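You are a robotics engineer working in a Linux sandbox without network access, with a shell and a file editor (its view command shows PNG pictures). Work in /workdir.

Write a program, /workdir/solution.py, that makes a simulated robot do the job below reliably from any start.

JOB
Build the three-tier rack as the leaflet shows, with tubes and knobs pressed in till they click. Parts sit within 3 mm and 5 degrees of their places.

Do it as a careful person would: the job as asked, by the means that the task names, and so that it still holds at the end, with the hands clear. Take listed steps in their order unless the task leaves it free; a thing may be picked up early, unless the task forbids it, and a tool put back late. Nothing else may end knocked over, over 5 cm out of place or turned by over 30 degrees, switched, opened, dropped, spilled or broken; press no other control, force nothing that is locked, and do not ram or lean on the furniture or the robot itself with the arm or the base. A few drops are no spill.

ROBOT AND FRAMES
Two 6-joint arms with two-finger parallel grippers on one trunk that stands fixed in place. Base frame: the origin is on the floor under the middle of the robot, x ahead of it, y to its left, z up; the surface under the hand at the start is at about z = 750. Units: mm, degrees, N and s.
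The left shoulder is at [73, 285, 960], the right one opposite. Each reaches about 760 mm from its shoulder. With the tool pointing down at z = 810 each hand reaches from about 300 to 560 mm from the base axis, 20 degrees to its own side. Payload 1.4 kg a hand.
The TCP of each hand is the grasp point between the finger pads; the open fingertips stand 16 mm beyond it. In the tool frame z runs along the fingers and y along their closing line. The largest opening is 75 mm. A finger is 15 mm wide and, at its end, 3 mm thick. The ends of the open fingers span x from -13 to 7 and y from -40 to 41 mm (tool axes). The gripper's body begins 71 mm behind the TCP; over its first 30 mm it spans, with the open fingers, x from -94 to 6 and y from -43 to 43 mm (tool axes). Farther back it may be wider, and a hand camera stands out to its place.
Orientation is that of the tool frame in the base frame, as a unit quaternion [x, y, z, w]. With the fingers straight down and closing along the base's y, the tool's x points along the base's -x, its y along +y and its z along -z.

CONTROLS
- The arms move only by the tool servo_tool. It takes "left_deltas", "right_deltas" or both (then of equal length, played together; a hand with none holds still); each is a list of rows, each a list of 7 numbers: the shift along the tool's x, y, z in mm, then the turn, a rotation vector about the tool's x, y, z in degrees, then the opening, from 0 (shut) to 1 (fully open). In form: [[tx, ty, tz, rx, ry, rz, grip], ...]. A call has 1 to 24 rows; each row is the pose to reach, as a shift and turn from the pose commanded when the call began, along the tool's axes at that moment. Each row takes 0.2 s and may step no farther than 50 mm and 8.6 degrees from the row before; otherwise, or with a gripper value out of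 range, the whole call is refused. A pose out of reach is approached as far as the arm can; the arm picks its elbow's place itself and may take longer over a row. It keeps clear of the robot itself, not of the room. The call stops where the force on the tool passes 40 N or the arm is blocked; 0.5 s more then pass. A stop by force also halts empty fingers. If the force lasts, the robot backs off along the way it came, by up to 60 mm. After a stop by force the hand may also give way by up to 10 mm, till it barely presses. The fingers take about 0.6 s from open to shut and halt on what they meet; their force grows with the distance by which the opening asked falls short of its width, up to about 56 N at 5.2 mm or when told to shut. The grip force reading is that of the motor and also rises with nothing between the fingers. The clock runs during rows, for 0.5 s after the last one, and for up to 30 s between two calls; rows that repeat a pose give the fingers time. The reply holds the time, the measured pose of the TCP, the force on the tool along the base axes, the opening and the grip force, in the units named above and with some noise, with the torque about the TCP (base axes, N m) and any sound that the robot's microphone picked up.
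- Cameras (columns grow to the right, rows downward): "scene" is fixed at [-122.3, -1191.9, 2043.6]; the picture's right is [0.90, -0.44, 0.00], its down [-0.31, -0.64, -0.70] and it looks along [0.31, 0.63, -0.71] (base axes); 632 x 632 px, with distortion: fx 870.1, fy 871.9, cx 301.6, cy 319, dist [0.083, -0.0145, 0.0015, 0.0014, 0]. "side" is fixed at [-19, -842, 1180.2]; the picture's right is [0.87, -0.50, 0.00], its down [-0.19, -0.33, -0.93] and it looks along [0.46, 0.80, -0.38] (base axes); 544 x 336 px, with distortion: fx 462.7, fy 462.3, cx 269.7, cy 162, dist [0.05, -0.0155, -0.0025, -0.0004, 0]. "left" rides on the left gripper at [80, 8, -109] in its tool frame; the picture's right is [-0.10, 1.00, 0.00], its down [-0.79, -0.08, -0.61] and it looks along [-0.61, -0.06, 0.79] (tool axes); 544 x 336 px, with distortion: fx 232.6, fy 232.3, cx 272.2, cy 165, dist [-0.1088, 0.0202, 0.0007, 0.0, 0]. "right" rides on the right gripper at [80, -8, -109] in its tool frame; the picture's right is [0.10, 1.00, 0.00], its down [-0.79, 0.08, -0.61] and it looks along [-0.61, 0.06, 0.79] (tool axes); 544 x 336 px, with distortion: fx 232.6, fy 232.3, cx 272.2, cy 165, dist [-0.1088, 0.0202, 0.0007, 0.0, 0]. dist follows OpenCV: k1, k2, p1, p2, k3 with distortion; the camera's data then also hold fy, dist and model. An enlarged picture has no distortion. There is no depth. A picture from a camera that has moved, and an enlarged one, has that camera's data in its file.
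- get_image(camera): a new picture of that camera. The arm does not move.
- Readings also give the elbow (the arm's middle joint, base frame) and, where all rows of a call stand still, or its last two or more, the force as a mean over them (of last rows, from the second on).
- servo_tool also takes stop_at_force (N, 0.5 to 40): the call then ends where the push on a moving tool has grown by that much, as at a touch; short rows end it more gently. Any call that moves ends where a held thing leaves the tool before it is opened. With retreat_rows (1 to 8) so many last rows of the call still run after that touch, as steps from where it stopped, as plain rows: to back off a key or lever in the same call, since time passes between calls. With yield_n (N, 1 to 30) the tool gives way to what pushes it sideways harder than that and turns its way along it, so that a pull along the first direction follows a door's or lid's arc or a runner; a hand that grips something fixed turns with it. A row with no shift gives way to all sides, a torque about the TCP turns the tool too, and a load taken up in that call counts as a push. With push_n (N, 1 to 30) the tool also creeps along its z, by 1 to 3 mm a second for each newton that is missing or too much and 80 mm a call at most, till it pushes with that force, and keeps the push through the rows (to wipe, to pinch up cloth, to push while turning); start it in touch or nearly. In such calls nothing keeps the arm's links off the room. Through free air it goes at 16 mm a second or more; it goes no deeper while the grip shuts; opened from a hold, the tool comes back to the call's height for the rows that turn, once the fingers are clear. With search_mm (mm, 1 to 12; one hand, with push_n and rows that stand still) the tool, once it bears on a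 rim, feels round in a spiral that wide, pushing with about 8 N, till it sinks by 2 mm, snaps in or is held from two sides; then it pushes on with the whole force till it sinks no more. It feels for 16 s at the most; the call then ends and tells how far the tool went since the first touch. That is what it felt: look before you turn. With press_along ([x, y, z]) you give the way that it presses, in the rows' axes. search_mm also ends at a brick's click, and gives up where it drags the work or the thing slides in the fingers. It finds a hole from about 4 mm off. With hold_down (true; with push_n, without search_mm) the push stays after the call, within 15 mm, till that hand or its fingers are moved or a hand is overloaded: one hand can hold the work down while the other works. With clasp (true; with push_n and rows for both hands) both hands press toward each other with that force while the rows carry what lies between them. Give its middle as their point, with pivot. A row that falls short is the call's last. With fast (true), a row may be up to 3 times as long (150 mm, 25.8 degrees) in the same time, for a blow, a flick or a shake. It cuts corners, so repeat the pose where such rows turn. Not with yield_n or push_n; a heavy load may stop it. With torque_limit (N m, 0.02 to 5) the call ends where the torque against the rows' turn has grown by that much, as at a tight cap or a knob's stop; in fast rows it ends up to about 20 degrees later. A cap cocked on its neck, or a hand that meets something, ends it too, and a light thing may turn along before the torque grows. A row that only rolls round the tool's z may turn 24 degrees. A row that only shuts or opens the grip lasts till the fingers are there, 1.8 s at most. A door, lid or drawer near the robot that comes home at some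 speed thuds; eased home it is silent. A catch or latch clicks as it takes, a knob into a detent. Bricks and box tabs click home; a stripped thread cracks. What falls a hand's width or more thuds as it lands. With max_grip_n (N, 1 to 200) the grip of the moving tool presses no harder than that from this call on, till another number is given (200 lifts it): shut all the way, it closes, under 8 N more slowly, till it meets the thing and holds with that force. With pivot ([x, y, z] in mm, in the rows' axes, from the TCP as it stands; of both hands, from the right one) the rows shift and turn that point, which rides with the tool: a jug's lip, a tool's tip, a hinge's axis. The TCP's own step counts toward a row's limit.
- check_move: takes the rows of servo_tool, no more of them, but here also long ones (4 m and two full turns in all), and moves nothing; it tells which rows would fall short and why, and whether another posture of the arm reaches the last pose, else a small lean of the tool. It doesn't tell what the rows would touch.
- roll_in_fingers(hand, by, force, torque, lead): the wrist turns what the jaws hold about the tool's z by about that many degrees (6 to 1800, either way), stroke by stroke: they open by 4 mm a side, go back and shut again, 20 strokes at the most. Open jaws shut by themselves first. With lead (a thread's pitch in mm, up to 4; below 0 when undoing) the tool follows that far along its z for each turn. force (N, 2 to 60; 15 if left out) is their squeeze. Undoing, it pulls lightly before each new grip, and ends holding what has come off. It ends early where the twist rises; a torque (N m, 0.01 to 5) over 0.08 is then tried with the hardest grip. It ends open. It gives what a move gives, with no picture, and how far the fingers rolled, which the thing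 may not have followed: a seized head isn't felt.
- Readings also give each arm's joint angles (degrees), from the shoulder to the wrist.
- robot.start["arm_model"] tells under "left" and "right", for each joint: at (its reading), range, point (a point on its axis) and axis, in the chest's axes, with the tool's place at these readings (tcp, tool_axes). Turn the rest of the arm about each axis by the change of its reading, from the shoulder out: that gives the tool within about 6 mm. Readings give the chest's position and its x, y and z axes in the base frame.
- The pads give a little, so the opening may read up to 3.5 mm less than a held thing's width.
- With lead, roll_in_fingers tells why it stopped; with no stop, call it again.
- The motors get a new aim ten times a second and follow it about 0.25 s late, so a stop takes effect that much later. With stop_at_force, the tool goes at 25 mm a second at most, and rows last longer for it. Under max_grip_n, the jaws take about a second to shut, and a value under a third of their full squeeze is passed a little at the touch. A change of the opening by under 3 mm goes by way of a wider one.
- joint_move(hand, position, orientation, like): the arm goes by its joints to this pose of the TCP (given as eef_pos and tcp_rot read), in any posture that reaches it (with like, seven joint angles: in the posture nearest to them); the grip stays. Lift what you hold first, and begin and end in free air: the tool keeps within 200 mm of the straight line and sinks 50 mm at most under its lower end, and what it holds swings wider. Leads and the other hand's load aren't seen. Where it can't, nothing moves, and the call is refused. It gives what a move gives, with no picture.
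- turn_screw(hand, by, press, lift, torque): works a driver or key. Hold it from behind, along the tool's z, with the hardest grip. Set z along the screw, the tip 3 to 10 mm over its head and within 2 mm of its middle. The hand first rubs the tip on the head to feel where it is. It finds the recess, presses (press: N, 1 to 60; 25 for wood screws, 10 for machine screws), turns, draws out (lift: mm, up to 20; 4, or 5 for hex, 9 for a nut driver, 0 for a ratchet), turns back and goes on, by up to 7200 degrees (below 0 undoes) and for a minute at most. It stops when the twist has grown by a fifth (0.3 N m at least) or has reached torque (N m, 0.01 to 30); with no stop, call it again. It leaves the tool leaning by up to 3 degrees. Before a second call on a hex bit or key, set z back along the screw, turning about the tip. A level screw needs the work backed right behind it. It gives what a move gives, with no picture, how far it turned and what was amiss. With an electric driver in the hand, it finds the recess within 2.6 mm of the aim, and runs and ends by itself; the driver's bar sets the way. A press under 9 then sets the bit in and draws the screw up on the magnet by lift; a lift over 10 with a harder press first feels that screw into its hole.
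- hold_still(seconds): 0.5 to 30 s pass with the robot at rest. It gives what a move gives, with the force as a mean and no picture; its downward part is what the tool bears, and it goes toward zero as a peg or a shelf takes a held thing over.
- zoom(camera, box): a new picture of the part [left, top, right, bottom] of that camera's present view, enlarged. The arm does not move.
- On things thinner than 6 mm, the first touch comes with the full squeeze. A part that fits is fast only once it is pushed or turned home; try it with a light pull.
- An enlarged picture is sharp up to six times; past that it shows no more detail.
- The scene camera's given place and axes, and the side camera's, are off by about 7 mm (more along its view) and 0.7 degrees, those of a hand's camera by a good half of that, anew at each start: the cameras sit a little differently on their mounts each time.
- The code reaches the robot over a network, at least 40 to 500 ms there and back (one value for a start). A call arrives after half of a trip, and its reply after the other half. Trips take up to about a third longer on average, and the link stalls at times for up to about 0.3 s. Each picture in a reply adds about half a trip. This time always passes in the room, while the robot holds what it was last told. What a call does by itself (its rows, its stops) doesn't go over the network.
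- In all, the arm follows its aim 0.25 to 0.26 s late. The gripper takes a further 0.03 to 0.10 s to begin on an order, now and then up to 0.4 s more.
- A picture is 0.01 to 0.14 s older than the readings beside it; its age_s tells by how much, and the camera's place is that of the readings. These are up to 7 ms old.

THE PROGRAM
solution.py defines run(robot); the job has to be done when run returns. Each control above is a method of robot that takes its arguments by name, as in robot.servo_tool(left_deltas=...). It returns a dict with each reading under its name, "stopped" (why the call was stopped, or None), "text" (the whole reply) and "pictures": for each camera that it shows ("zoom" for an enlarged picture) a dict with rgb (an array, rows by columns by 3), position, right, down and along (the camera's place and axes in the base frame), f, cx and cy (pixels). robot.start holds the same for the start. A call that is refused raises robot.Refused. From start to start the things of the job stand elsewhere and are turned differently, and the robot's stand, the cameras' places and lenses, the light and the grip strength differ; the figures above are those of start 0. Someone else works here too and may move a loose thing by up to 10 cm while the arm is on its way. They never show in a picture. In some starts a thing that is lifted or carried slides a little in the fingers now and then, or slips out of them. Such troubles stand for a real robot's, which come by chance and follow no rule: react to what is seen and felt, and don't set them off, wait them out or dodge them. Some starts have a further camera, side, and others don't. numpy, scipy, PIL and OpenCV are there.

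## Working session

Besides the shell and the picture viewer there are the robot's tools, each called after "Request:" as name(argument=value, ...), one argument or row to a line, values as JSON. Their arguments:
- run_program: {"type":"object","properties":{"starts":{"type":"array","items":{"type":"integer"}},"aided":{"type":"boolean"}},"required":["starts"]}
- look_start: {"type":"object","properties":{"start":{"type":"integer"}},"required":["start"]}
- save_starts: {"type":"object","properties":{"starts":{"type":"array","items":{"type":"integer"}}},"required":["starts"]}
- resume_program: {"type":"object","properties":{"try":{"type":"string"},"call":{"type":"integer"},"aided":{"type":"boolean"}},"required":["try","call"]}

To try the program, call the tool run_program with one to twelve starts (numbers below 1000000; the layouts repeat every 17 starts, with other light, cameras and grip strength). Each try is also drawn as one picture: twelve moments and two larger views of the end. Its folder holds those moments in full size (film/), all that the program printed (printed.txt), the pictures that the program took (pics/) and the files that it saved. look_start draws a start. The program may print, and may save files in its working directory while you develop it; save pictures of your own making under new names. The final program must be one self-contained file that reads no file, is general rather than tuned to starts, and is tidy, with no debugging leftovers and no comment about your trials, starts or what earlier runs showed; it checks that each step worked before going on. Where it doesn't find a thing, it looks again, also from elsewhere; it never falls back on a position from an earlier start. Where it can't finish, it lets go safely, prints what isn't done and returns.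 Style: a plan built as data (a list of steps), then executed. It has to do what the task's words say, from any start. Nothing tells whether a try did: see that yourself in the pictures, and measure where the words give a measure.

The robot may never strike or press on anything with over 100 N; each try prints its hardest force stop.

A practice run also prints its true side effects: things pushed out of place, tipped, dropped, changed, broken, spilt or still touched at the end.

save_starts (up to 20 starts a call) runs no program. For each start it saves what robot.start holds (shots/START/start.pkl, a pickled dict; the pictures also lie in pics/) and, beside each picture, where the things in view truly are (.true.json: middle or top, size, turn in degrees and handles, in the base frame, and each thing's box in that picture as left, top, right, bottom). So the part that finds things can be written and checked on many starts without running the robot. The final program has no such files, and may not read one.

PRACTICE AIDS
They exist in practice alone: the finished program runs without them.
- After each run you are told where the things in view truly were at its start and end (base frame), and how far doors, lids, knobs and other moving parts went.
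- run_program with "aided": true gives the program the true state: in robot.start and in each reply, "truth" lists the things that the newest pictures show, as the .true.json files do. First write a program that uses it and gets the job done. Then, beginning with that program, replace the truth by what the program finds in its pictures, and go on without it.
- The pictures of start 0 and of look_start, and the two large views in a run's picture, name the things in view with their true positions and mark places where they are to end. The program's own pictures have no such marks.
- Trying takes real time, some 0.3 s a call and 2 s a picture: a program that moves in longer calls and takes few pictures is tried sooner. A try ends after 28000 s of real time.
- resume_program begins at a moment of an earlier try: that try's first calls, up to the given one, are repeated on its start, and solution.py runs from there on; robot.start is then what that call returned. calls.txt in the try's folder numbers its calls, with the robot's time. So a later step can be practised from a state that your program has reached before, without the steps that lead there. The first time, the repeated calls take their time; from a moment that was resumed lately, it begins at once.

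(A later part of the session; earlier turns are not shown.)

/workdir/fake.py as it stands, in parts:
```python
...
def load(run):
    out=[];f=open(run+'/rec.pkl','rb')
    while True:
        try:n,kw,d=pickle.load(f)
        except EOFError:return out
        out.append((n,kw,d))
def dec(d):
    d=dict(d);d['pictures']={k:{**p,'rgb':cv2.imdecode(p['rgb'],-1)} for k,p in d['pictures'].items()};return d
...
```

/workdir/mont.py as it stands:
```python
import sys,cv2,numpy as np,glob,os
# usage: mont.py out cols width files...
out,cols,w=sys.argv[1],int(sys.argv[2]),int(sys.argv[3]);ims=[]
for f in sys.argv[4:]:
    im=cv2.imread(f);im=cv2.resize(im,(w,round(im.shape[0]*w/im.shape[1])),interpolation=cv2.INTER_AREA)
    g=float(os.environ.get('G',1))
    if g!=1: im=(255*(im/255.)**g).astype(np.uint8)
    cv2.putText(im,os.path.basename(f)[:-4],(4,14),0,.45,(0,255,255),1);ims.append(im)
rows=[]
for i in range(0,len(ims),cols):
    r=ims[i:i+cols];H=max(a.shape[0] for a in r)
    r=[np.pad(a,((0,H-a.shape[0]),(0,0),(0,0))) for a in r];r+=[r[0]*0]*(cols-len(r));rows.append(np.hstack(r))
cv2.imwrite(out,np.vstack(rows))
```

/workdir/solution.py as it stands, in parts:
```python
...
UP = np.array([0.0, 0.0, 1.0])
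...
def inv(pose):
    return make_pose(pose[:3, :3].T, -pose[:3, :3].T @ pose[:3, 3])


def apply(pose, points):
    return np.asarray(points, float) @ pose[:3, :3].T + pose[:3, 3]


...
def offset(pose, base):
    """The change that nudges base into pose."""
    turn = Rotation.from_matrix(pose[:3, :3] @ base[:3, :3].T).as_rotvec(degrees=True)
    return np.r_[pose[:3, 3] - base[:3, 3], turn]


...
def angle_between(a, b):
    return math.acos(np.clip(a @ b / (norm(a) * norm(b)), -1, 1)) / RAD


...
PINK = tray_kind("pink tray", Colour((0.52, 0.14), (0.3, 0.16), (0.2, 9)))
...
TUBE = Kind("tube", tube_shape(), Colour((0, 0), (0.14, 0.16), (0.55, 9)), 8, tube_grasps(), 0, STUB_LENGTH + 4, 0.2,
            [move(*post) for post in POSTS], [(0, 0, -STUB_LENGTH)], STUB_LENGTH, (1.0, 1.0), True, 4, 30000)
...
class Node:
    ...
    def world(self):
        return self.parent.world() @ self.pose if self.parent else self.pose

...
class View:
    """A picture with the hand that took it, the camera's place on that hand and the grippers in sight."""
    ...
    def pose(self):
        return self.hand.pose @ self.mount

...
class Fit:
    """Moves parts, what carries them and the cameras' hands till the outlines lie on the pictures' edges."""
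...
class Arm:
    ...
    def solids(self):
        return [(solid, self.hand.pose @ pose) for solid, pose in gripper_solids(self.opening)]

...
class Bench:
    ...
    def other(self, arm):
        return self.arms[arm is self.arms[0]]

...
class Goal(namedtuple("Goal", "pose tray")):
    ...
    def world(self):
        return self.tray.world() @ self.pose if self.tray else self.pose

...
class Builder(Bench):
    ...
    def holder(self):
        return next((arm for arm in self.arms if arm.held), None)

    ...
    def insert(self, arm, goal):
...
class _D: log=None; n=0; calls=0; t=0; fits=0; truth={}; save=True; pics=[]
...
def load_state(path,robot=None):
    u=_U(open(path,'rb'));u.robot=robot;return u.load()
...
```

```bash
cd /workdir && sed -n '/STEP 3 /,$p' runs/012_start5/log.txt | grep -v "fit" | cut -c1-220 | head -120; echo; sed -n '/STEP 6 /,$p' runs/012_start5/log.txt | cut -c1-260 | head -60
```

```text
[219 240s] ======== STEP 3 tube 0
[219 240s] PICK tube at [ 549.4 -159.   803.7] right cost 0.0 pick [ 548.7 -159.2  823.5] hd 20 lean 21 place [ 266.9   96.1  852.8] hd 70 lean 22 seat
[220 243s] travel right [ 548.  -159.   887.9] hd 20 lean 21 miss [ 0.7 -0.1  0.5]
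[221 244s] grip right 34 33.5 miss [ 0.6  0.   0.7  0.3  0.1 -0.2]
[224 247s] grip right 0 12.5 miss [-0.6  0.2 -0.5  0.2  0.1  0.1]
[226 250s] picked True open 12.5
[227 253s] travel left [  292.9   363.7  1002.6] hd 15 lean 26 miss [-0.5  0.4 -1.6]
[228 258s] travel right [ 266.8   98.3  890.6] hd 70 lean 22 miss [ 0.2 -1.7  1.8]
[229 261s] travel left [  189.    303.9  1006. ] hd -24 lean 34 miss [ 0.3 -0.1 -0.5]
[231 261s] watch 2 [[ 0.5 -1.2 37.5]] rot [-0.3 -0.2  0.6] miss [-0.1 -2.5  1.7]
[235 264s] watch 2 [[  2.1   0.3  18.7]] rot [ 0.2 -0.5  0.2] miss [-1.1 -1.3 -0.2]
[239 267s] watch 2 [[  1.3   0.5  16.7]] rot [-0.3  0.1 -0.3] miss [-0.2 -1.4  1.2]
[243 270s] watch 2 [[  0.8   0.2  18.6]] rot [ 0.1 -0.3 -0. ] miss [-0.4 -0.7 -0.2]
[245 272s] watch 1 [[ 0.7  1.   6.4]] rot [-0.1  0.2  0. ] miss [ 0.   0.4  0.8]
[246 274s] servo_tool STOP None HEARD snap
[249 277s] grip right 34 33.4 miss [-0.3  0.3 -0.1  0.  -0.   0. ]
[252 279s] watch 2 [[ 0.2 -0.1  0.8]] rot [-0.2  0.   0. ] miss [ 1.2  0.  -0.5]
[252 279s] ======== STEP 4 tube 0
[252 279s] PICK tube at [ 494.3 -216.7  806.4] right cost 0.0 pick [ 493.6 -216.9  826.2] hd 20 lean 21 place [374.3 -56.8 852.3] hd 29 lean 22 seat
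[253 283s] travel right [ 496.4 -215.4  898.9] hd 20 lean 22 miss [-2.8 -1.4 -7.7]
[254 284s] grip right 34 33.4 miss [-2.8 -1.1 -7.7 -0.4  1.  -0.2]
[257 287s] grip right 0 12.7 miss [ 0.5 -0.5  0.7 -0.2 -0.2 -0.1]
[259 291s] picked True open 12.7
[260 294s] travel right [374.5 -56.3 890.4] hd 29 lean 22 miss [-0.3 -0.7  0.2]
[261 296s] travel left [ 337.4  115.1  966.5] hd -29 lean 33 miss [ 0.2 -0.6  2.8]
[263 296s] watch 2 [[  1.1   1.7  39.7]] rot [ 0.3 -1.1 -0.7] miss [-0.6 -1.1  0.7]
[267 299s] watch 2 [[  0.1   0.2  16.8]] rot [-0.1  0.5  0.2] miss [-0.5 -0.3  1.3]
[269 301s] watch 1 [[ 0.2  1.3  7.8]] rot [ 0.1  0.  -0.2] miss [ 0.1 -0.1 -0.2]
[271 304s] servo_tool STOP None HEARD snap
[271 304s] push [-0.  0. -7.] [374.2 -56.5 851.1] True
[274 308s] grip right 34 33.6 miss [-0.2  0.2 -0.1  0.   0.   0. ]
[277 310s] watch 2 [[ 0.1 -0.   0.7]] rot [-0.3  0.2  0. ] miss [ 0.1  0.7  1. ]
[277 310s] ======== STEP 5 tube 0
[277 310s] PICK tube at [ 552.9 -214.9  802.4] right cost 0.0 pick [ 552.4 -214.7  822.2] hd 1 lean 20 place [ 226.9   28.6  852.3] hd 70 lean 22 seat
[278 313s] travel right [ 551.  -215.4  885.8] hd 1 lean 20 miss [ 1.4  0.7  1.4]
[279 314s] grip right 34 33.6 miss [ 1.3  0.9  1.4  0.1 -0.1 -0. ]
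[282 317s] grip right 0 12.7 miss [ 0.8  0.5  2.   0.1 -0.1 -0.1]
[284 320s] picked True open 12.7
[285 323s] travel left [  292.2   363.5  1000.9] hd 14 lean 25 miss [ 0.2  0.6  0.1]
[286 327s] travel right [ 226.4   29.4  890. ] hd 70 lean 22 miss [ 0.1 -1.6 -0.7]
[287 330s] travel left [  169.2   213.8  1034.2] hd -18 lean 22 miss [ 0.9 -1.  -1.1]
[289 330s] watch 2 [[-1.1 -1.1 40.1]] rot [-0.2 -0.8  0.4] miss [-0.1 -2.4 -0.2]
[293 333s] watch 2 [[ 2.7 -0.1 17. ]] rot [-0.2  0.   0.1] miss [-0.7 -2.2  0.8]
[297 336s] watch 2 [[  0.9   0.4  17.9]] rot [-0.1 -0.   0.1] miss [ 0.2 -0.9  0.2]
[299 338s] watch 1 [[ 0.7  0.5  7.1]] rot [-0.2 -0.2 -0. ] miss [ 0.6  0.5 -0. ]
[300 340s] servo_tool STOP None HEARD snap
[303 344s] grip right 34 33.3 miss [-0.4  0.1  0.2 -0.   0.   0.1]
[306 345s] watch 2 [[-0.1 -0.2  0.8]] rot [ 0.   0.3  0. ] miss [ 1.1 -0.5 -2.4]
[306 345s] ======== STEP 6 pink tray 0
[306 345s] PICK pink tray at [ 526.4  336.7  775.6] left cost 1.7 pick [ 479.8  376.7  783.1] hd 79 lean 13 place [ 374.2   51.2  896.8] hd -31 lean 12 seat
[307 350s] travel left [ 478.9  377.3  847.7] hd 79 lean 13 miss [ 1.  -0.6  0.4]
[308 351s] grip left 24 23.6 miss [ 0.4 -0.7  0.2 -0.3  0.2  0.1]
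[314 357s] grip left 0 2.6 miss [-1.4 -2.3  0.7 -0.4  0.4 -0.1]
[316 360s] picked True open 2.6
[317 364s] travel right [ 290.3 -364.4 1001.7] hd -15 lean 25 miss [ 1.   0.2 -0.9]
[318 369s] travel left [ 373.2   48.9  930.8] hd -31 lean 12 miss [ 3.   1.   2.3]
[319 372s] travel right [ 224.5  -33.5 1035. ] hd 31 lean 34 miss [-0.3 -2.1  2.9]
[321 372s] TROUBLE Trouble('the pink tray and its seat are not both to be seen') fill_seat|insert|watch
[322 378s] travel left [ 373.    48.9  930.7] hd -31 lean 12 miss [ 3.3  0.9  2.3]
[323 379s] travel right [ 224.2  -33.  1035.2] hd 31 lean 34 miss [ 0.1 -2.6  2.7]
[325 379s] TROUBLE Trouble('the pink tray and its seat are not both to be seen') fill_seat|insert|watch
[326 384s] travel left [ 373.    48.9  930.7] hd -31 lean 12 miss [ 3.3  0.9  2.4]
[327 385s] travel right [ 224.1  -32.7 1035.5] hd 31 lean 34 miss [ 0.2 -2.9  2.4]
[329 385s] TROUBLE Trouble('the pink tray and its seat are not both to be seen') fill_seat|insert|watch
[330 392s] travel left [ 372.8   48.9  930.8] hd -31 lean 12 miss [ 3.4  0.9  2.2]
[331 393s] travel right [ 224.   -32.2 1036. ] hd 31 lean 34 miss [ 0.2 -3.3  1.9]
[333 393s] TROUBLE Trouble('the pink tray and its seat are not both to be seen') fill_seat|insert|watch
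[334 398s] travel left [ 372.9   48.9  930.9] hd -31 lean 12 miss [ 3.4  1.   2.2]
[335 399s] travel right [ 224.   -32.  1036.2] hd 31 lean 34 miss [ 0.3 -3.5  1.7]
[337 399s] TROUBLE Trouble('the pink tray and its seat are not both to be seen') fill_seat|insert|watch
[338 404s] travel left [ 372.9   48.9  931. ] hd -31 lean 12 miss [ 3.4  0.9  2.1]
[339 405s] travel right [ 224.   -31.8 1036.5] hd 31 lean 34 miss [ 0.2 -3.7  1.4]
[341 405s] TROUBLE Trouble('the pink tray and its seat are not both to be seen') fill_seat|insert|watch
[342 410s] travel left [ 372.9   48.9  931.1] hd -31 lean 12 miss [ 3.3  0.9  2. ]
[343 411s] travel right [ 224.1  -31.8 1036.6] hd 31 lean 34 miss [ 0.1 -3.7  1.3]
[345 411s] TROUBLE Trouble('the pink tray and its seat are not both to be seen') fill_seat|insert|watch
[346 418s] travel left [ 372.7   49.   931.2] hd -31 lean 12 miss [ 3.5  0.9  1.9]
[347 419s] travel right [ 224.   -31.6 1036.7] hd 31 lean 34 miss [ 0.2 -3.9  1.2]
[349 419s] TROUBLE Trouble('the pink tray and its seat are not both to be seen') fill_seat|insert|watch
[349 419s] Traceback (most recent call last):
  File "solution.py", line 2069, in run
    else:_run(R)
         ~~~~^^^
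  File "solution.py", line 1954, in run
    builder.attempt(builder.fill_seat, step)
    ~~~~~~~~~~~~~~~^^^^^^^^^^^^^^^^^^^^^^^^^
  File "solution.py", line 2049, in _att
    _attempt(s,act,*a)
    ~~~~~~~~^^^^^^^^^^
  File "solution.py", line 1868, in attempt
    raise Trouble("it failed again and again")
<run_path>.Trouble: it failed again and again


[306 345s] ======== STEP 6 pink tray 0
[306 345s] PICK pink tray at [ 526.4  336.7  775.6] left cost 1.7 pick [ 479.8  376.7  783.1] hd 79 lean 13 place [ 374.2   51.2  896.8] hd -31 lean 12 seat
[307 350s] travel left [ 478.9  377.3  847.7] hd 79 lean 13 miss [ 1.  -0.6  0.4]
[308 351s] grip left 24 23.6 miss [ 0.4 -0.7  0.2 -0.3  0.2  0.1]
[309 351s]   fit213 r0 0.09s pink 0.62[0.63/312] [ 526.3  339.7  796.1] col 0.98
[314 357s] grip left 0 2.6 miss [-1.4 -2.3  0.7 -0.4  0.4 -0.1]
[316 360s] picked True open 2.6
[317 364s] travel right [ 290.3 -364.4 1001.7] hd -15 lean 25 miss [ 1.   0.2 -0.9]
[318 369s] travel left [ 373.2   48.9  930.8] hd -31 lean 12 miss [ 3.   1.   2.3]
[319 372s] travel right [ 224.5  -33.5 1035. ] hd 31 lean 34 miss [-0.3 -2.1  2.9]
[321 372s]   fit214 r0 1.25s pink 0.67[0.65/240, 0.69/507] green 0.61[0.64/90, 0.60/145] tube 0.84[0.88/93] tube 0.00[] tube 0.68[0.76/33] tube 0.74[0.82/37] [ 317.4   21.   929.5] col 0.90
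[321 372s]   fit215 r1 1.05s pink 0.68[0.67/240, 0.69/508] green 0.61[0.64/91, 0.61/146] tube 0.81[0.85/93] tube 0.00[] tube 0.61[0.68/34] tube 0.74[0.82/37] [ 317.4   21.1  929.4] col 0.91
[321 372s]   fit216 r0 1.02s pink 0.43[0.60/231, 0.35/504] green 0.47[0.47/97, 0.47/172] tube 0.80[0.84/94] tube 0.00[] tube 0.16[0.18/31] tube 0.58[0.63/55] [ 318.4   21.   935.8] col 0.87
[321 372s]   fit217 r1 0.92s pink 0.64[0.55/250, 0.69/506] green 0.65[0.84/49, 0.60/147] tube 0.82[0.85/93] tube 0.00[] tube 0.61[0.68/34] tube 0.73[0.81/38] [ 317.5   21.8  929. ] col 0.88
[321 372s]   fit218 r2 1.04s pink 0.66[0.58/241, 0.70/512] green 0.52[0.38/109, 0.63/144] tube 0.82[0.86/92] tube 0.00[] tube 0.65[0.73/32] tube 0.79[0.88/37] [ 318.5   17.5  929.9] col 0.83
[321 372s] TROUBLE Trouble('the pink tray and its seat are not both to be seen') fill_seat|insert|watch
[322 378s] travel left [ 373.    48.9  930.7] hd -31 lean 12 miss [ 3.3  0.9  2.3]
[323 379s] travel right [ 224.2  -33.  1035.2] hd 31 lean 34 miss [ 0.1 -2.6  2.7]
[325 379s]   fit219 r0 0.80s pink 0.39[0.61/233, 0.29/505] green 0.58[0.74/83, 0.51/162] tube 0.79[0.83/94] tube 0.00[] tube 0.19[0.21/34] tube 0.66[0.71/51] [ 318.2   21.2  933.8] col 0.88
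[325 379s]   fit220 r1 0.66s pink 0.67[0.68/240, 0.67/508] green 0.60[0.64/91, 0.59/143] tube 0.79[0.82/93] tube 0.00[] tube 0.58[0.65/33] tube 0.80[0.89/36] [ 317.3   21.   929.5] col 0.91
[325 379s]   fit221 r0 0.81s pink 0.40[0.62/233, 0.30/505] green 0.58[0.74/84, 0.51/162] tube 0.77[0.81/94] tube 0.00[] tube 0.19[0.21/35] tube 0.65[0.70/52] [ 318.1   20.5  934.1] col 0.88
[325 379s]   fit222 r1 0.72s pink 0.70[0.71/241, 0.70/508] green 0.63[0.73/83, 0.59/143] tube 0.81[0.84/93] tube 0.00[] tube 0.56[0.63/32] tube 0.80[0.89/36] [ 317.3   20.7  929.1] col 0.91
[325 379s]   fit223 r2 0.77s pink 0.69[0.69/240, 0.69/509] green 0.59[0.63/91, 0.59/143] tube 0.79[0.82/93] tube 0.00[] tube 0.56[0.63/32] tube 0.80[0.89/36] [ 317.1   20.1  929.3] col 0.91
[325 379s] TROUBLE Trouble('the pink tray and its seat are not both to be seen') fill_seat|insert|watch
[326 384s] travel left [ 373.    48.9  930.7] hd -31 lean 12 miss [ 3.3  0.9  2.4]
[327 385s] travel right [ 224.1  -32.7 1035.5] hd 31 lean 34 miss [ 0.2 -2.9  2.4]
[329 385s]   fit224 r0 1.36s pink 0.42[0.66/234, 0.31/505] green 0.63[0.74/85, 0.58/154] tube 0.77[0.80/94] tube 0.00[] tube 0.37[0.41/40] tube 0.63[0.69/46] [ 317.9   21.   932.4] col 0.88
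[329 385s]   fit225 r1 0.93s pink 0.67[0.69/240, 0.67/509] green 0.63[0.64/91, 0.63/141] tube 0.78[0.82/93] tube 0.00[] tube 0.56[0.63/35] tube 0.80[0.89/35] [ 317.3   21.   929.4] col 0.90
[329 385s]   fit226 r0 1.26s pink 0.42[0.67/235, 0.30/505] green 0.63[0.74/85, 0.58/154] tube 0.77[0.80/94] tube 0.00[] tube 0.34[0.38/38] tube 0.68[0.74/46] [ 317.7   20.2  932.6] col 0.89
[329 385s]   fit227 r1 1.16s pink 0.70[0.71/242, 0.70/508] green 0.66[0.73/83, 0.64/141] tube 0.78[0.82/93] tube 0.00[] tube 0.60[0.68/32] tube 0.74[0.83/35] [ 317.4   20.6  929.2] col 0.90
[329 385s]   fit228 r2 1.18s pink 0.33[0.51/220, 0.25/506] green 0.41[0.42/202] tube 0.70[0.73/100] tube 0.00[0.00/14] tube 0.23[0.27/22] tube 0.44[0.47/64] [ 318.2   22.9  939.7] col 0.83
[329 385s] TROUBLE Trouble('the pink tray and its seat are not both to be seen') fill_seat|insert|watch
[330 392s] travel left [ 372.8   48.9  930.8] hd -31 lean 12 miss [ 3.4  0.9  2.2]
[331 393s] travel right [ 224.   -32.2 1036. ] hd 31 lean 34 miss [ 0.2 -3.3  1.9]
[333 393s]   fit229 r0 0.81s pink 0.68[0.67/240, 0.69/510] green 0.57[0.59/92, 0.57/140] tube 0.79[0.82/93] tube 0.00[] tube 0.66[0.73/33] tube 0.80[0.89/35] [ 317.3   20.8  929.5] col 0.90
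[333 393s]   fit230 r1 0.75s pink 0.66[0.64/240, 0.68/510] green 0.58[0.62/91, 0.57/140] tube 0.79[0.82/93] tube 0.00[] tube 0.61[0.68/34] tube 0.80[0.89/35] [ 317.3   21.   929.5] col 0.91
[333 393s]   fit231 r0 0.71s pink 0.70[0.70/240, 0.70/511] green 0.59[0.62/91, 0.58/140] tube 0.79[0.82/92] tube 0.00[] tube 0.65[0.73/32] tube 0.74[0.83/35] [ 317.1   20.   929.3] col 0.91
[333 393s]   fit232 r1 0.80s pink 0.71[0.71/240, 0.71/508] green 0.56[0.53/90, 0.60/139] tube 0.83[0.86/91] tube 0.00[] tube 0.67[0.75/32] tube 0.74[0.83/35] [ 317.3   20.4  930.3] col 0.92
[333 393s]   fit233 r2 0.68s pink 0.36[0.58/237, 0.25/507] green 0.52[0.69/60, 0.47/177] tube 0.79[0.82/93] tube 0.00[] tube 0.24[0.29/23] tube 0.40[0.43/59] [ 319.2   20.3  935.8] col 0.86
[333 393s] TROUBLE Trouble('the pink tray and its seat are not both to be seen') fill_seat|insert|watch
[334 398s] travel left [ 372.9   48.9  930.9] hd -31 lean 12 miss [ 3.4  1.   2.2]
[335 399s] travel right [ 224.   -32.  1036.2] hd 31 lean 34 miss [ 0.3 -3.5  1.7]
[337 399s]   fit234 r0 0.96s pink 0.56[0.68/238, 0.51/510] green 0.61[0.65/90, 0.61/142] tube 0.83[0.87/93] tube 0.00[] tube 0.53[0.59/38] tube 0.75[0.83/39] [ 317.2   20.8  930.2] col 0.90
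[337 399s]   fit235 r1 0.78s pink 0.68[0.67/240, 0.69/511] green 0.61[0.66/91, 0.59/139] tube 0.85[0.89/93] tube 0.00[] tube 0.67[0.76/33] tube 0.80[0.89/35] [ 317.2   21.   929.5] col 0.91
[337 399s]   fit236 r0 1.02s pink 0.57[0.65/236, 0.53/509] green 0.62[0.66/91, 0.62/142] tube 0.85[0.88/93] tube 0.00[] tube 0.58[0.65/35] tube 0.70[0.77/39] [ 317.    19.8  930.3] col 0.90
[337 399s]   fit237 r1 0.77s pink 0.71[0.72/242, 0.71/511] green 0.62[0.74/83, 0.57/140] tube 0.85[0.89/93] tube 0.00[] tube 0.69[0.77/32] tube 0.80[0.89/35] [ 317.3   20.5  929.2] col 0.91
[337 399s]   fit238 r2 0.65s pink 0.23[0.28/232, 0.21/500] green 0.49[0.91/47, 0.40/207] tube 0.76[0.79/100] tube 0.00[0.00/19] tube 0.24[0.29/21] tube 0.44[0.46/64] [ 320.8   21.6  945.3] col 0.90
[337 399s] TROUBLE Trouble('the pink tray and its seat are not both to be seen') fill_seat|insert|watch
[338 404s] travel left [ 372.9   48.9  931. ] hd -31 lean 12 miss [ 3.4  0.9  2.1]
[339 405s] travel right [ 224.   -31.8 1036.5] hd 31 lean 34 miss [ 0.2 -3.7  1.4]
[341 405s]   fit239 r0 0.88s pink 0.49[0.69/238, 0.39/509] green 0.62[0.70/89, 0.58/144] tube 0.76[0.79/94] tube 0.00[] tube 0.43[0.47/40] tube 0.75[0.83/38] [ 317.4   21.4  930.6] col 0.90
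[341 405s]   fit240 r1 0.69s pink 0.69[0.70/240, 0.69/510] green 0.60[0.63/90, 0.59/138] tube 0.76[0.79/93] tube 0.00[] tube 0.56[0.62/34] tube 0.80[0.89/34] [ 317.2   21.   929.6] col 0.91
[341 405s]   fit241 r0 0.71s pink 0.70[0.71/240, 0.70/512] green 0.58[0.64/91, 0.57/139] tube 0.78[0.82/92] tube 0.00[] tube 0.58[0.65/33] tube 0.80[0.89/34] [ 317.1   20.1  929.3] col 0.91
[341 405s]   fit242 r1 0.83s pink 0.69[0.68/235, 0.69/507] green 0.47[0.30/102, 0.60/138] tube 0.78[0.82/92] tube 0.00[] tube 0.54[0.61/34] tube 0.77[0.86/36] [ 317.3   20.7  931. ] col 0.91
[341 405s]   fit243 r2 0.92s pink 0.60[0.41/232, 0.69/505] green 0.50[0.36/101, 0.62/138] tube 0.76[0.79/92] tube 0.00[] tube 0.60[0.68/32] tube 0.81[0.91/33] [ 318.1   21.2  935.2] col 0.92
[341 405s] TROUBLE Trouble('the pink tray and its seat are not both to be seen') fill_seat|insert|watch
[342 410s] travel left [ 372.9   48.9  931.1] hd -31 lean 12 miss [ 3.3  0.9  2. ]
[343 411s] travel right [ 224.1  -31.8 1036.6] hd 31 lean 34 miss [ 0.1 -3.7  1.3]
[345 411s]   fit244 r0 1.01s pink 0.70[0.72/240, 0.70/511] green 0.61[0.73/83, 0.56/140] tube 0.81[0.84/93] tube 0.00[] tube 0.64[0.71/34] tube 0.80[0.89/34] [ 317.5   21.5  929.2] col 0.91
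[345 411s]   fit245 r1 0.91s pink 0.71[0.70/239, 0.72/511] green 0.47[0.37/98, 0.56/139] tube 0.83[0.87/92] tube 0.00[] tube 0.65[0.73/33] tube 0.74[0.82/34] [ 317.1   20.9  930.5] col 0.91
```

View /workdir/runs/012_start5/film.png

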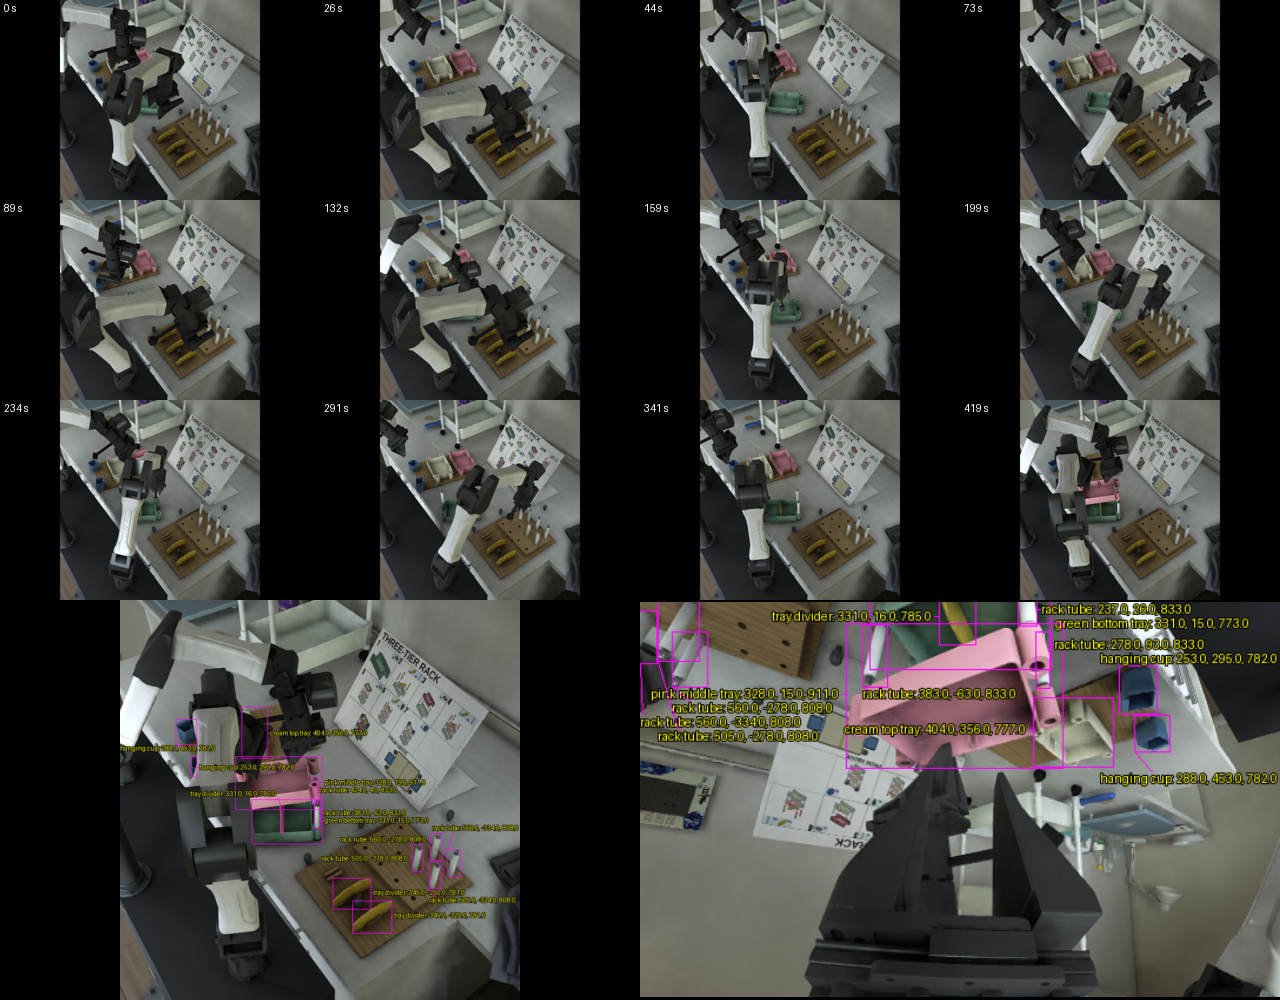

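```bash
cd /workdir && R=runs/012_start5; G=1 python3 mont.py v/m.png 1 1088 $R/f214.jpg $R/f219.jpg $R/f234.jpg; sed -n '/STEP 6 /,$p' runs/012_start12/log.txt | cut -c1-260 | head -22
```

```text
[296 466s] ======== STEP 6 pink tray 0
[296 466s] PICK pink tray at [ 496.8  416.8  778.3] left cost 1.3 pick [ 444.1  447.1  785.1] hd 89 lean 23 place [ 339.2  114.5  896.6] hd -30 lean 22 seat
[298 476s] travel left [ 444.3  447.7  849.3] hd 89 lean 22 miss [-0.2 -0.6  0.9]
[299 477s] grip left 24 23.6 miss [ 0.4 -0.9  1.8  0.1 -0.  -0.1]
[300 477s]   fit202 r0 0.05s pink 0.56[0.57/313] [ 497.4  418.   797.4] col 0.97
[302 481s] grip left 0 2.6 miss [ 0.6 -0.1  0.7  0.1 -0.1  0.2]
[304 485s] picked True open 2.4
[305 490s] travel right [ 291.  -361.6 1004.2] hd -15 lean 26 miss [ 1.2  0.1 -0.4]
[307 496s] travel left [ 339.5  114.9  932.4] hd -31 lean 22 miss [-0.3 -0.6  0.5]
[308 499s] travel right [  199.3     5.1  1032.1] hd 39 lean 33 miss [ 0.4  0.1  3.2]
[310 499s]   fit203 r0 0.47s pink 0.72[0.66/230, 0.75/474] green 0.65[0.39/69, 0.72/312] tube 0.55[0.66/21] tube 0.82[0.86/76] tube 0.60[0.69/27] tube 0.73[0.76/101] [ 287.2   85.7  942.5] col 0.85
[310 499s] watch 2 [[-1.4  4.  35.5] [-1.8  4.  34.2] [-1.4  5.  33.1] [-1.8  5.  31.8]] rot [ 1.  -0.8 -0.3] miss [ 0.2 -0.8  1. ]
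[314 504s]   fit204 r0 0.40s pink 0.75[0.71/233, 0.77/505] green 0.66[0.43/95, 0.82/156] tube 0.49[0.57/24] tube 0.77[0.83/58] tube 0.00[] tube 0.85[0.89/74] [ 286.3   82.5  924. ] col 0.86
[314 504s]   fit205 r1 0.65s pink 0.75[0.71/233, 0.77/505] green 0.66[0.43/95, 0.82/156] tube 0.49[0.57/24] tube 0.77[0.83/58] tube 0.00[] tube 0.85[0.89/74] [ 286.3   82.5  924. ] col 0.86
[314 504s]   fit206 r0 0.48s pink 0.75[0.71/231, 0.77/505] green 0.66[0.43/95, 0.82/156] tube 0.49[0.57/24] tube 0.77[0.83/58] tube 0.00[] tube 0.85[0.89/74] [ 286.4   82.8  924.3] col 0.86
[314 504s]   fit207 r1 0.96s pink 0.75[0.71/231, 0.77/505] green 0.66[0.43/95, 0.82/156] tube 0.49[0.57/24] tube 0.77[0.83/58] tube 0.00[] tube 0.85[0.89/74] [ 286.4   82.8  924.3] col 0.86
[314 504s]   fit208 r2 0.68s pink 0.75[0.71/231, 0.77/505] green 0.66[0.43/95, 0.82/156] tube 0.49[0.57/24] tube 0.77[0.83/58] tube 0.00[] tube 0.85[0.89/74] [ 286.4   82.8  924.3] col 0.86
[314 504s] TROUBLE Trouble('the pink tray and its seat are not both to be seen') fill_seat|insert|line_up|watch
[317 513s] travel left [ 339.9  115.7  934.1] hd -29 lean 21 miss [-0.8 -2.1 -0.5]
[318 514s] travel right [  199.2     5.6  1035.4] hd 39 lean 34 miss [ 0.3 -1.8 -0.2]
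[320 514s]   fit209 r0 0.43s pink 0.74[0.70/232, 0.76/485] green 0.63[0.35/89, 0.73/293] tube 0.68[0.81/22] tube 0.72[0.76/72] tube 0.76[0.87/27] tube 0.81[0.84/101] [ 287.1   83.8  946. ] col 0.86
[320 514s] watch 2 [[-2.1  2.2 36.4] [-1.6  2.2 36.3] [-2.1  1.1 37.7] [-1.6  1.1 37.5]] rot [ 0.1  0.4  0.4] miss [-0.4 -2.5  0.1]
```

View /workdir/v/m.png

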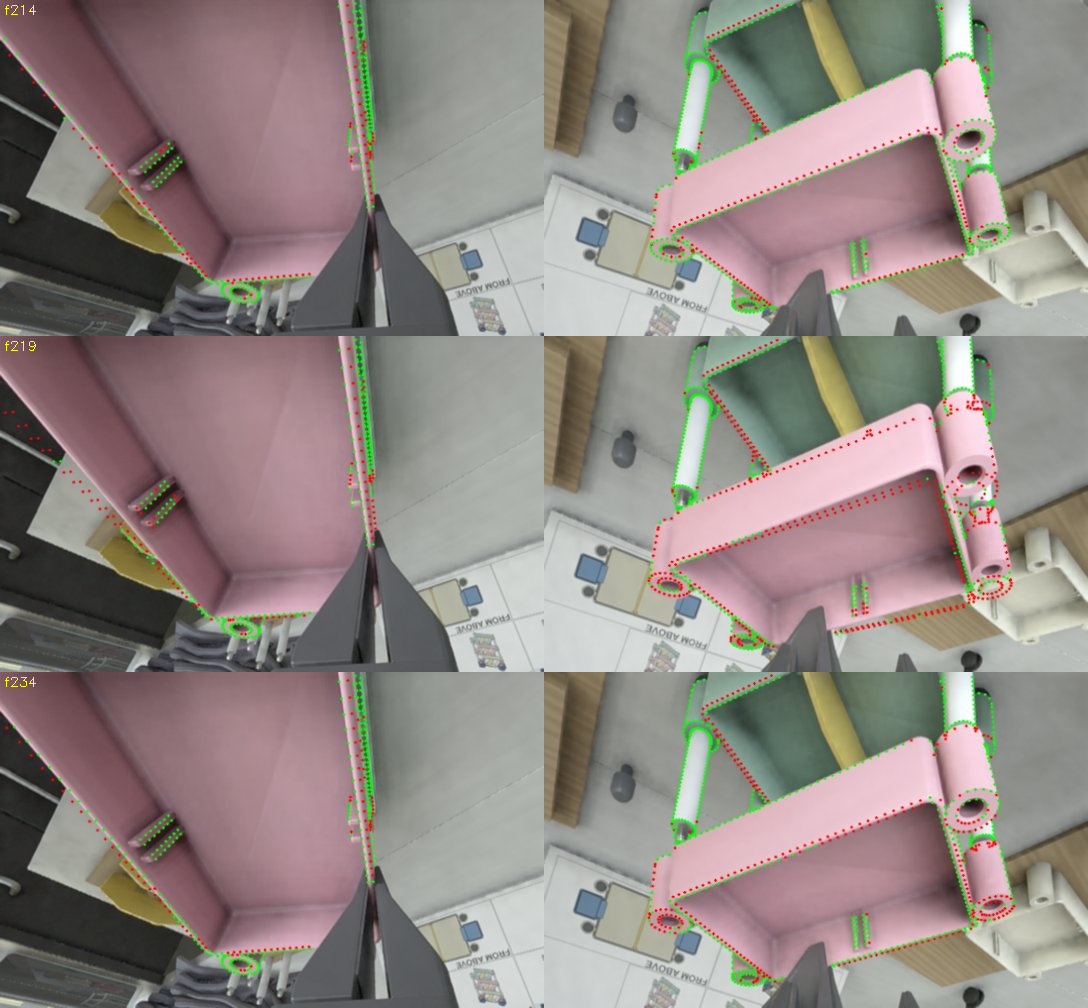

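```bash
cd /workdir && cat fake.py rp.py; ls runs/012_start5/ | grep -v "^f[0-9]" ; ls runs/012_start5/film; sed -n '305,322p' runs/012_start5/calls.txt | cut -c1-250
```

```text
"""kinematic stand-in / replay for offline tests"""
import pickle,cv2,numpy as np
def load(run):
    out=[];f=open(run+'/rec.pkl','rb')
    while True:
        try:n,kw,d=pickle.load(f)
        except EOFError:return out
        out.append((n,kw,d))
def dec(d):
    d=dict(d);d['pictures']={k:{**p,'rgb':cv2.imdecode(p['rgb'],-1)} for k,p in d['pictures'].items()};return d
class End(BaseException):pass
class Replay:
    Refused=KeyError
    def __init__(s,run,skip=False):s.rec=load(run);s.start=dec(s.rec[0][2]);s.i=0
    def __getattr__(s,name):
        def f(**kw):
            s.i+=1
            if s.i>=len(s.rec):raise End('end')
            n,k,d=s.rec[s.i]
            if n!=name:raise End(f'diverged at {s.i}: {name} vs {n}')
            return dec(d)
        return f
import sys,os
from fake import *
os.chdir('/tmp/w');sys.path.insert(0,'/workdir')
import solution as S
S._D.save=len(sys.argv)>2
try:S.run(Replay('/workdir/'+sys.argv[1]))
except End as e:print(e)
calls.txt
film
film.png
log.txt
map.png
pics
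printed.txt
rec.pkl
solution.py
state_0104.pkl
state_0122.pkl
state_0174.pkl
state_0219.pkl
state_0252.pkl
state_0277.pkl
state_0306.pkl
state_0321.pkl
state_0325.pkl
state_0329.pkl
state_0333.pkl
state_0337.pkl
state_0341.pkl
state_0345.pkl
00_0s.png
01_26s.png
02_44s.png
03_73s.png
04_89s.png
05_132s.png
06_159s.png
07_199s.png
08_234s.png
09_291s.png
10_341s.png
11_419s.png
305 345.3 s zoom
306 345.4 s zoom
307 349.7 s servo_tool
308 350.7 s servo_tool
309 350.7 s zoom
310 353.1 s servo_tool
311 354.0 s servo_tool
312 355.0 s servo_tool
313 356.0 s servo_tool
314 357.1 s servo_tool
315 358.3 s servo_tool
316 360.5 s servo_tool
317 364.4 s servo_tool
318 369.1 s servo_tool
319 372.1 s servo_tool
320 372.1 s zoom
321 372.2 s zoom
322 378.5 s servo_tool
```

```bash
cd /workdir && cat > s1.py <<'E'
import sys,os
os.chdir('/tmp/w');sys.path.insert(0,'/workdir')
import solution as S
from solution import *
from fake import *
S._D.save=False
run='/workdir/runs/012_start5'
n,c,b=load_state(run+'/state_0321.pkl')
rec=load(run)
arm=b.holder();p=arm.held
print('held',offset(inv(p.pose),b.grasp.pose), b.grasp.pose[:3,3])
for i in range(312,324):
    d=rec[i][2];print(i,rec[i][0],d.get('left_opening'),d.get('left_grasp_force'),d.get('left_force'),d.get('left_wrist_torque'))
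views=[]
for a,i in zip(b.arms,(320,321)):
    pic=dec(rec[i][2])['pictures']['zoom']
    views.append(View(pic,a.hand,a.mount,a.solids()[:5]+b.other(a).solids(),a.cast))
tray=b.trays[0];pegs=[q for q in b.parts if q.parent is tray and q.kind is TUBE]
f=Fit(views,[p,tray,*pegs],b.parts)
print(f.quality.values());print('held',offset(inv(p.pose),b.grasp.pose));print(p.world(),angle_between(p.world()[:3,2],UP))
print(apply(p.world(),PINK.entry))
E
mkdir -p /tmp/w; python3 s1.py
```

```text
held [ 2.5  0.  -0.8  0.  -0.4  0. ] [ 30.3  53.5 -12.2]
312 servo_tool 23.6 0.0 [-2.3, -0.6, -0.1] [0.01, 0.01, -0.01]
313 servo_tool 23.6 0.1 [-2.0, -0.6, -0.1] [-0.04, -0.05, 0.01]
314 servo_tool 2.6 51.0 [4.3, -0.1, 0.0] [-0.08, 0.07, 0.0]
315 servo_tool 2.6 51.0 [-0.9, -0.1, -0.1] [0.03, 0.03, -0.02]
316 servo_tool 2.6 51.3 [0.3, -0.5, -3.1] [0.05, -0.01, 0.0]
317 servo_tool 2.6 50.9 [-0.2, -0.7, -3.2] [0.03, 0.04, 0.01]
318 servo_tool 2.6 50.9 [5.2, -4.2, 1.2] [0.04, 0.0, -0.02]
319 servo_tool 2.6 50.9 [3.8, -3.4, 0.8] [0.04, 0.03, 0.01]
320 zoom None None None None
321 zoom None None None None
322 servo_tool 2.6 51.1 [4.4, -2.9, 0.1] [0.03, 0.0, -0.01]
323 servo_tool 2.6 51.1 [4.6, -2.9, 0.3] [0.05, 0.05, -0.02]
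dict_values([0.6747774816704339, 0.6089513686220311, 0.8397621584411825, 0.0, 0.6808108108108109, 0.7441668740666999])
held [ 3.3  0.5  9.4  0.5  7.4 -0. ]
[[  0.9   0.5  -0.1 317.4]
 [ -0.5   0.9   0.1  21. ]
 [  0.1  -0.    1.  929.5]
 [  0.    0.    0.    1. ]] 7.062689507556152
[[414.3   9.1 902.1]
 [374.7 -58.1 902.5]
 [267.9  95.1 881.1]
 [228.4  27.8 881.5]]
```

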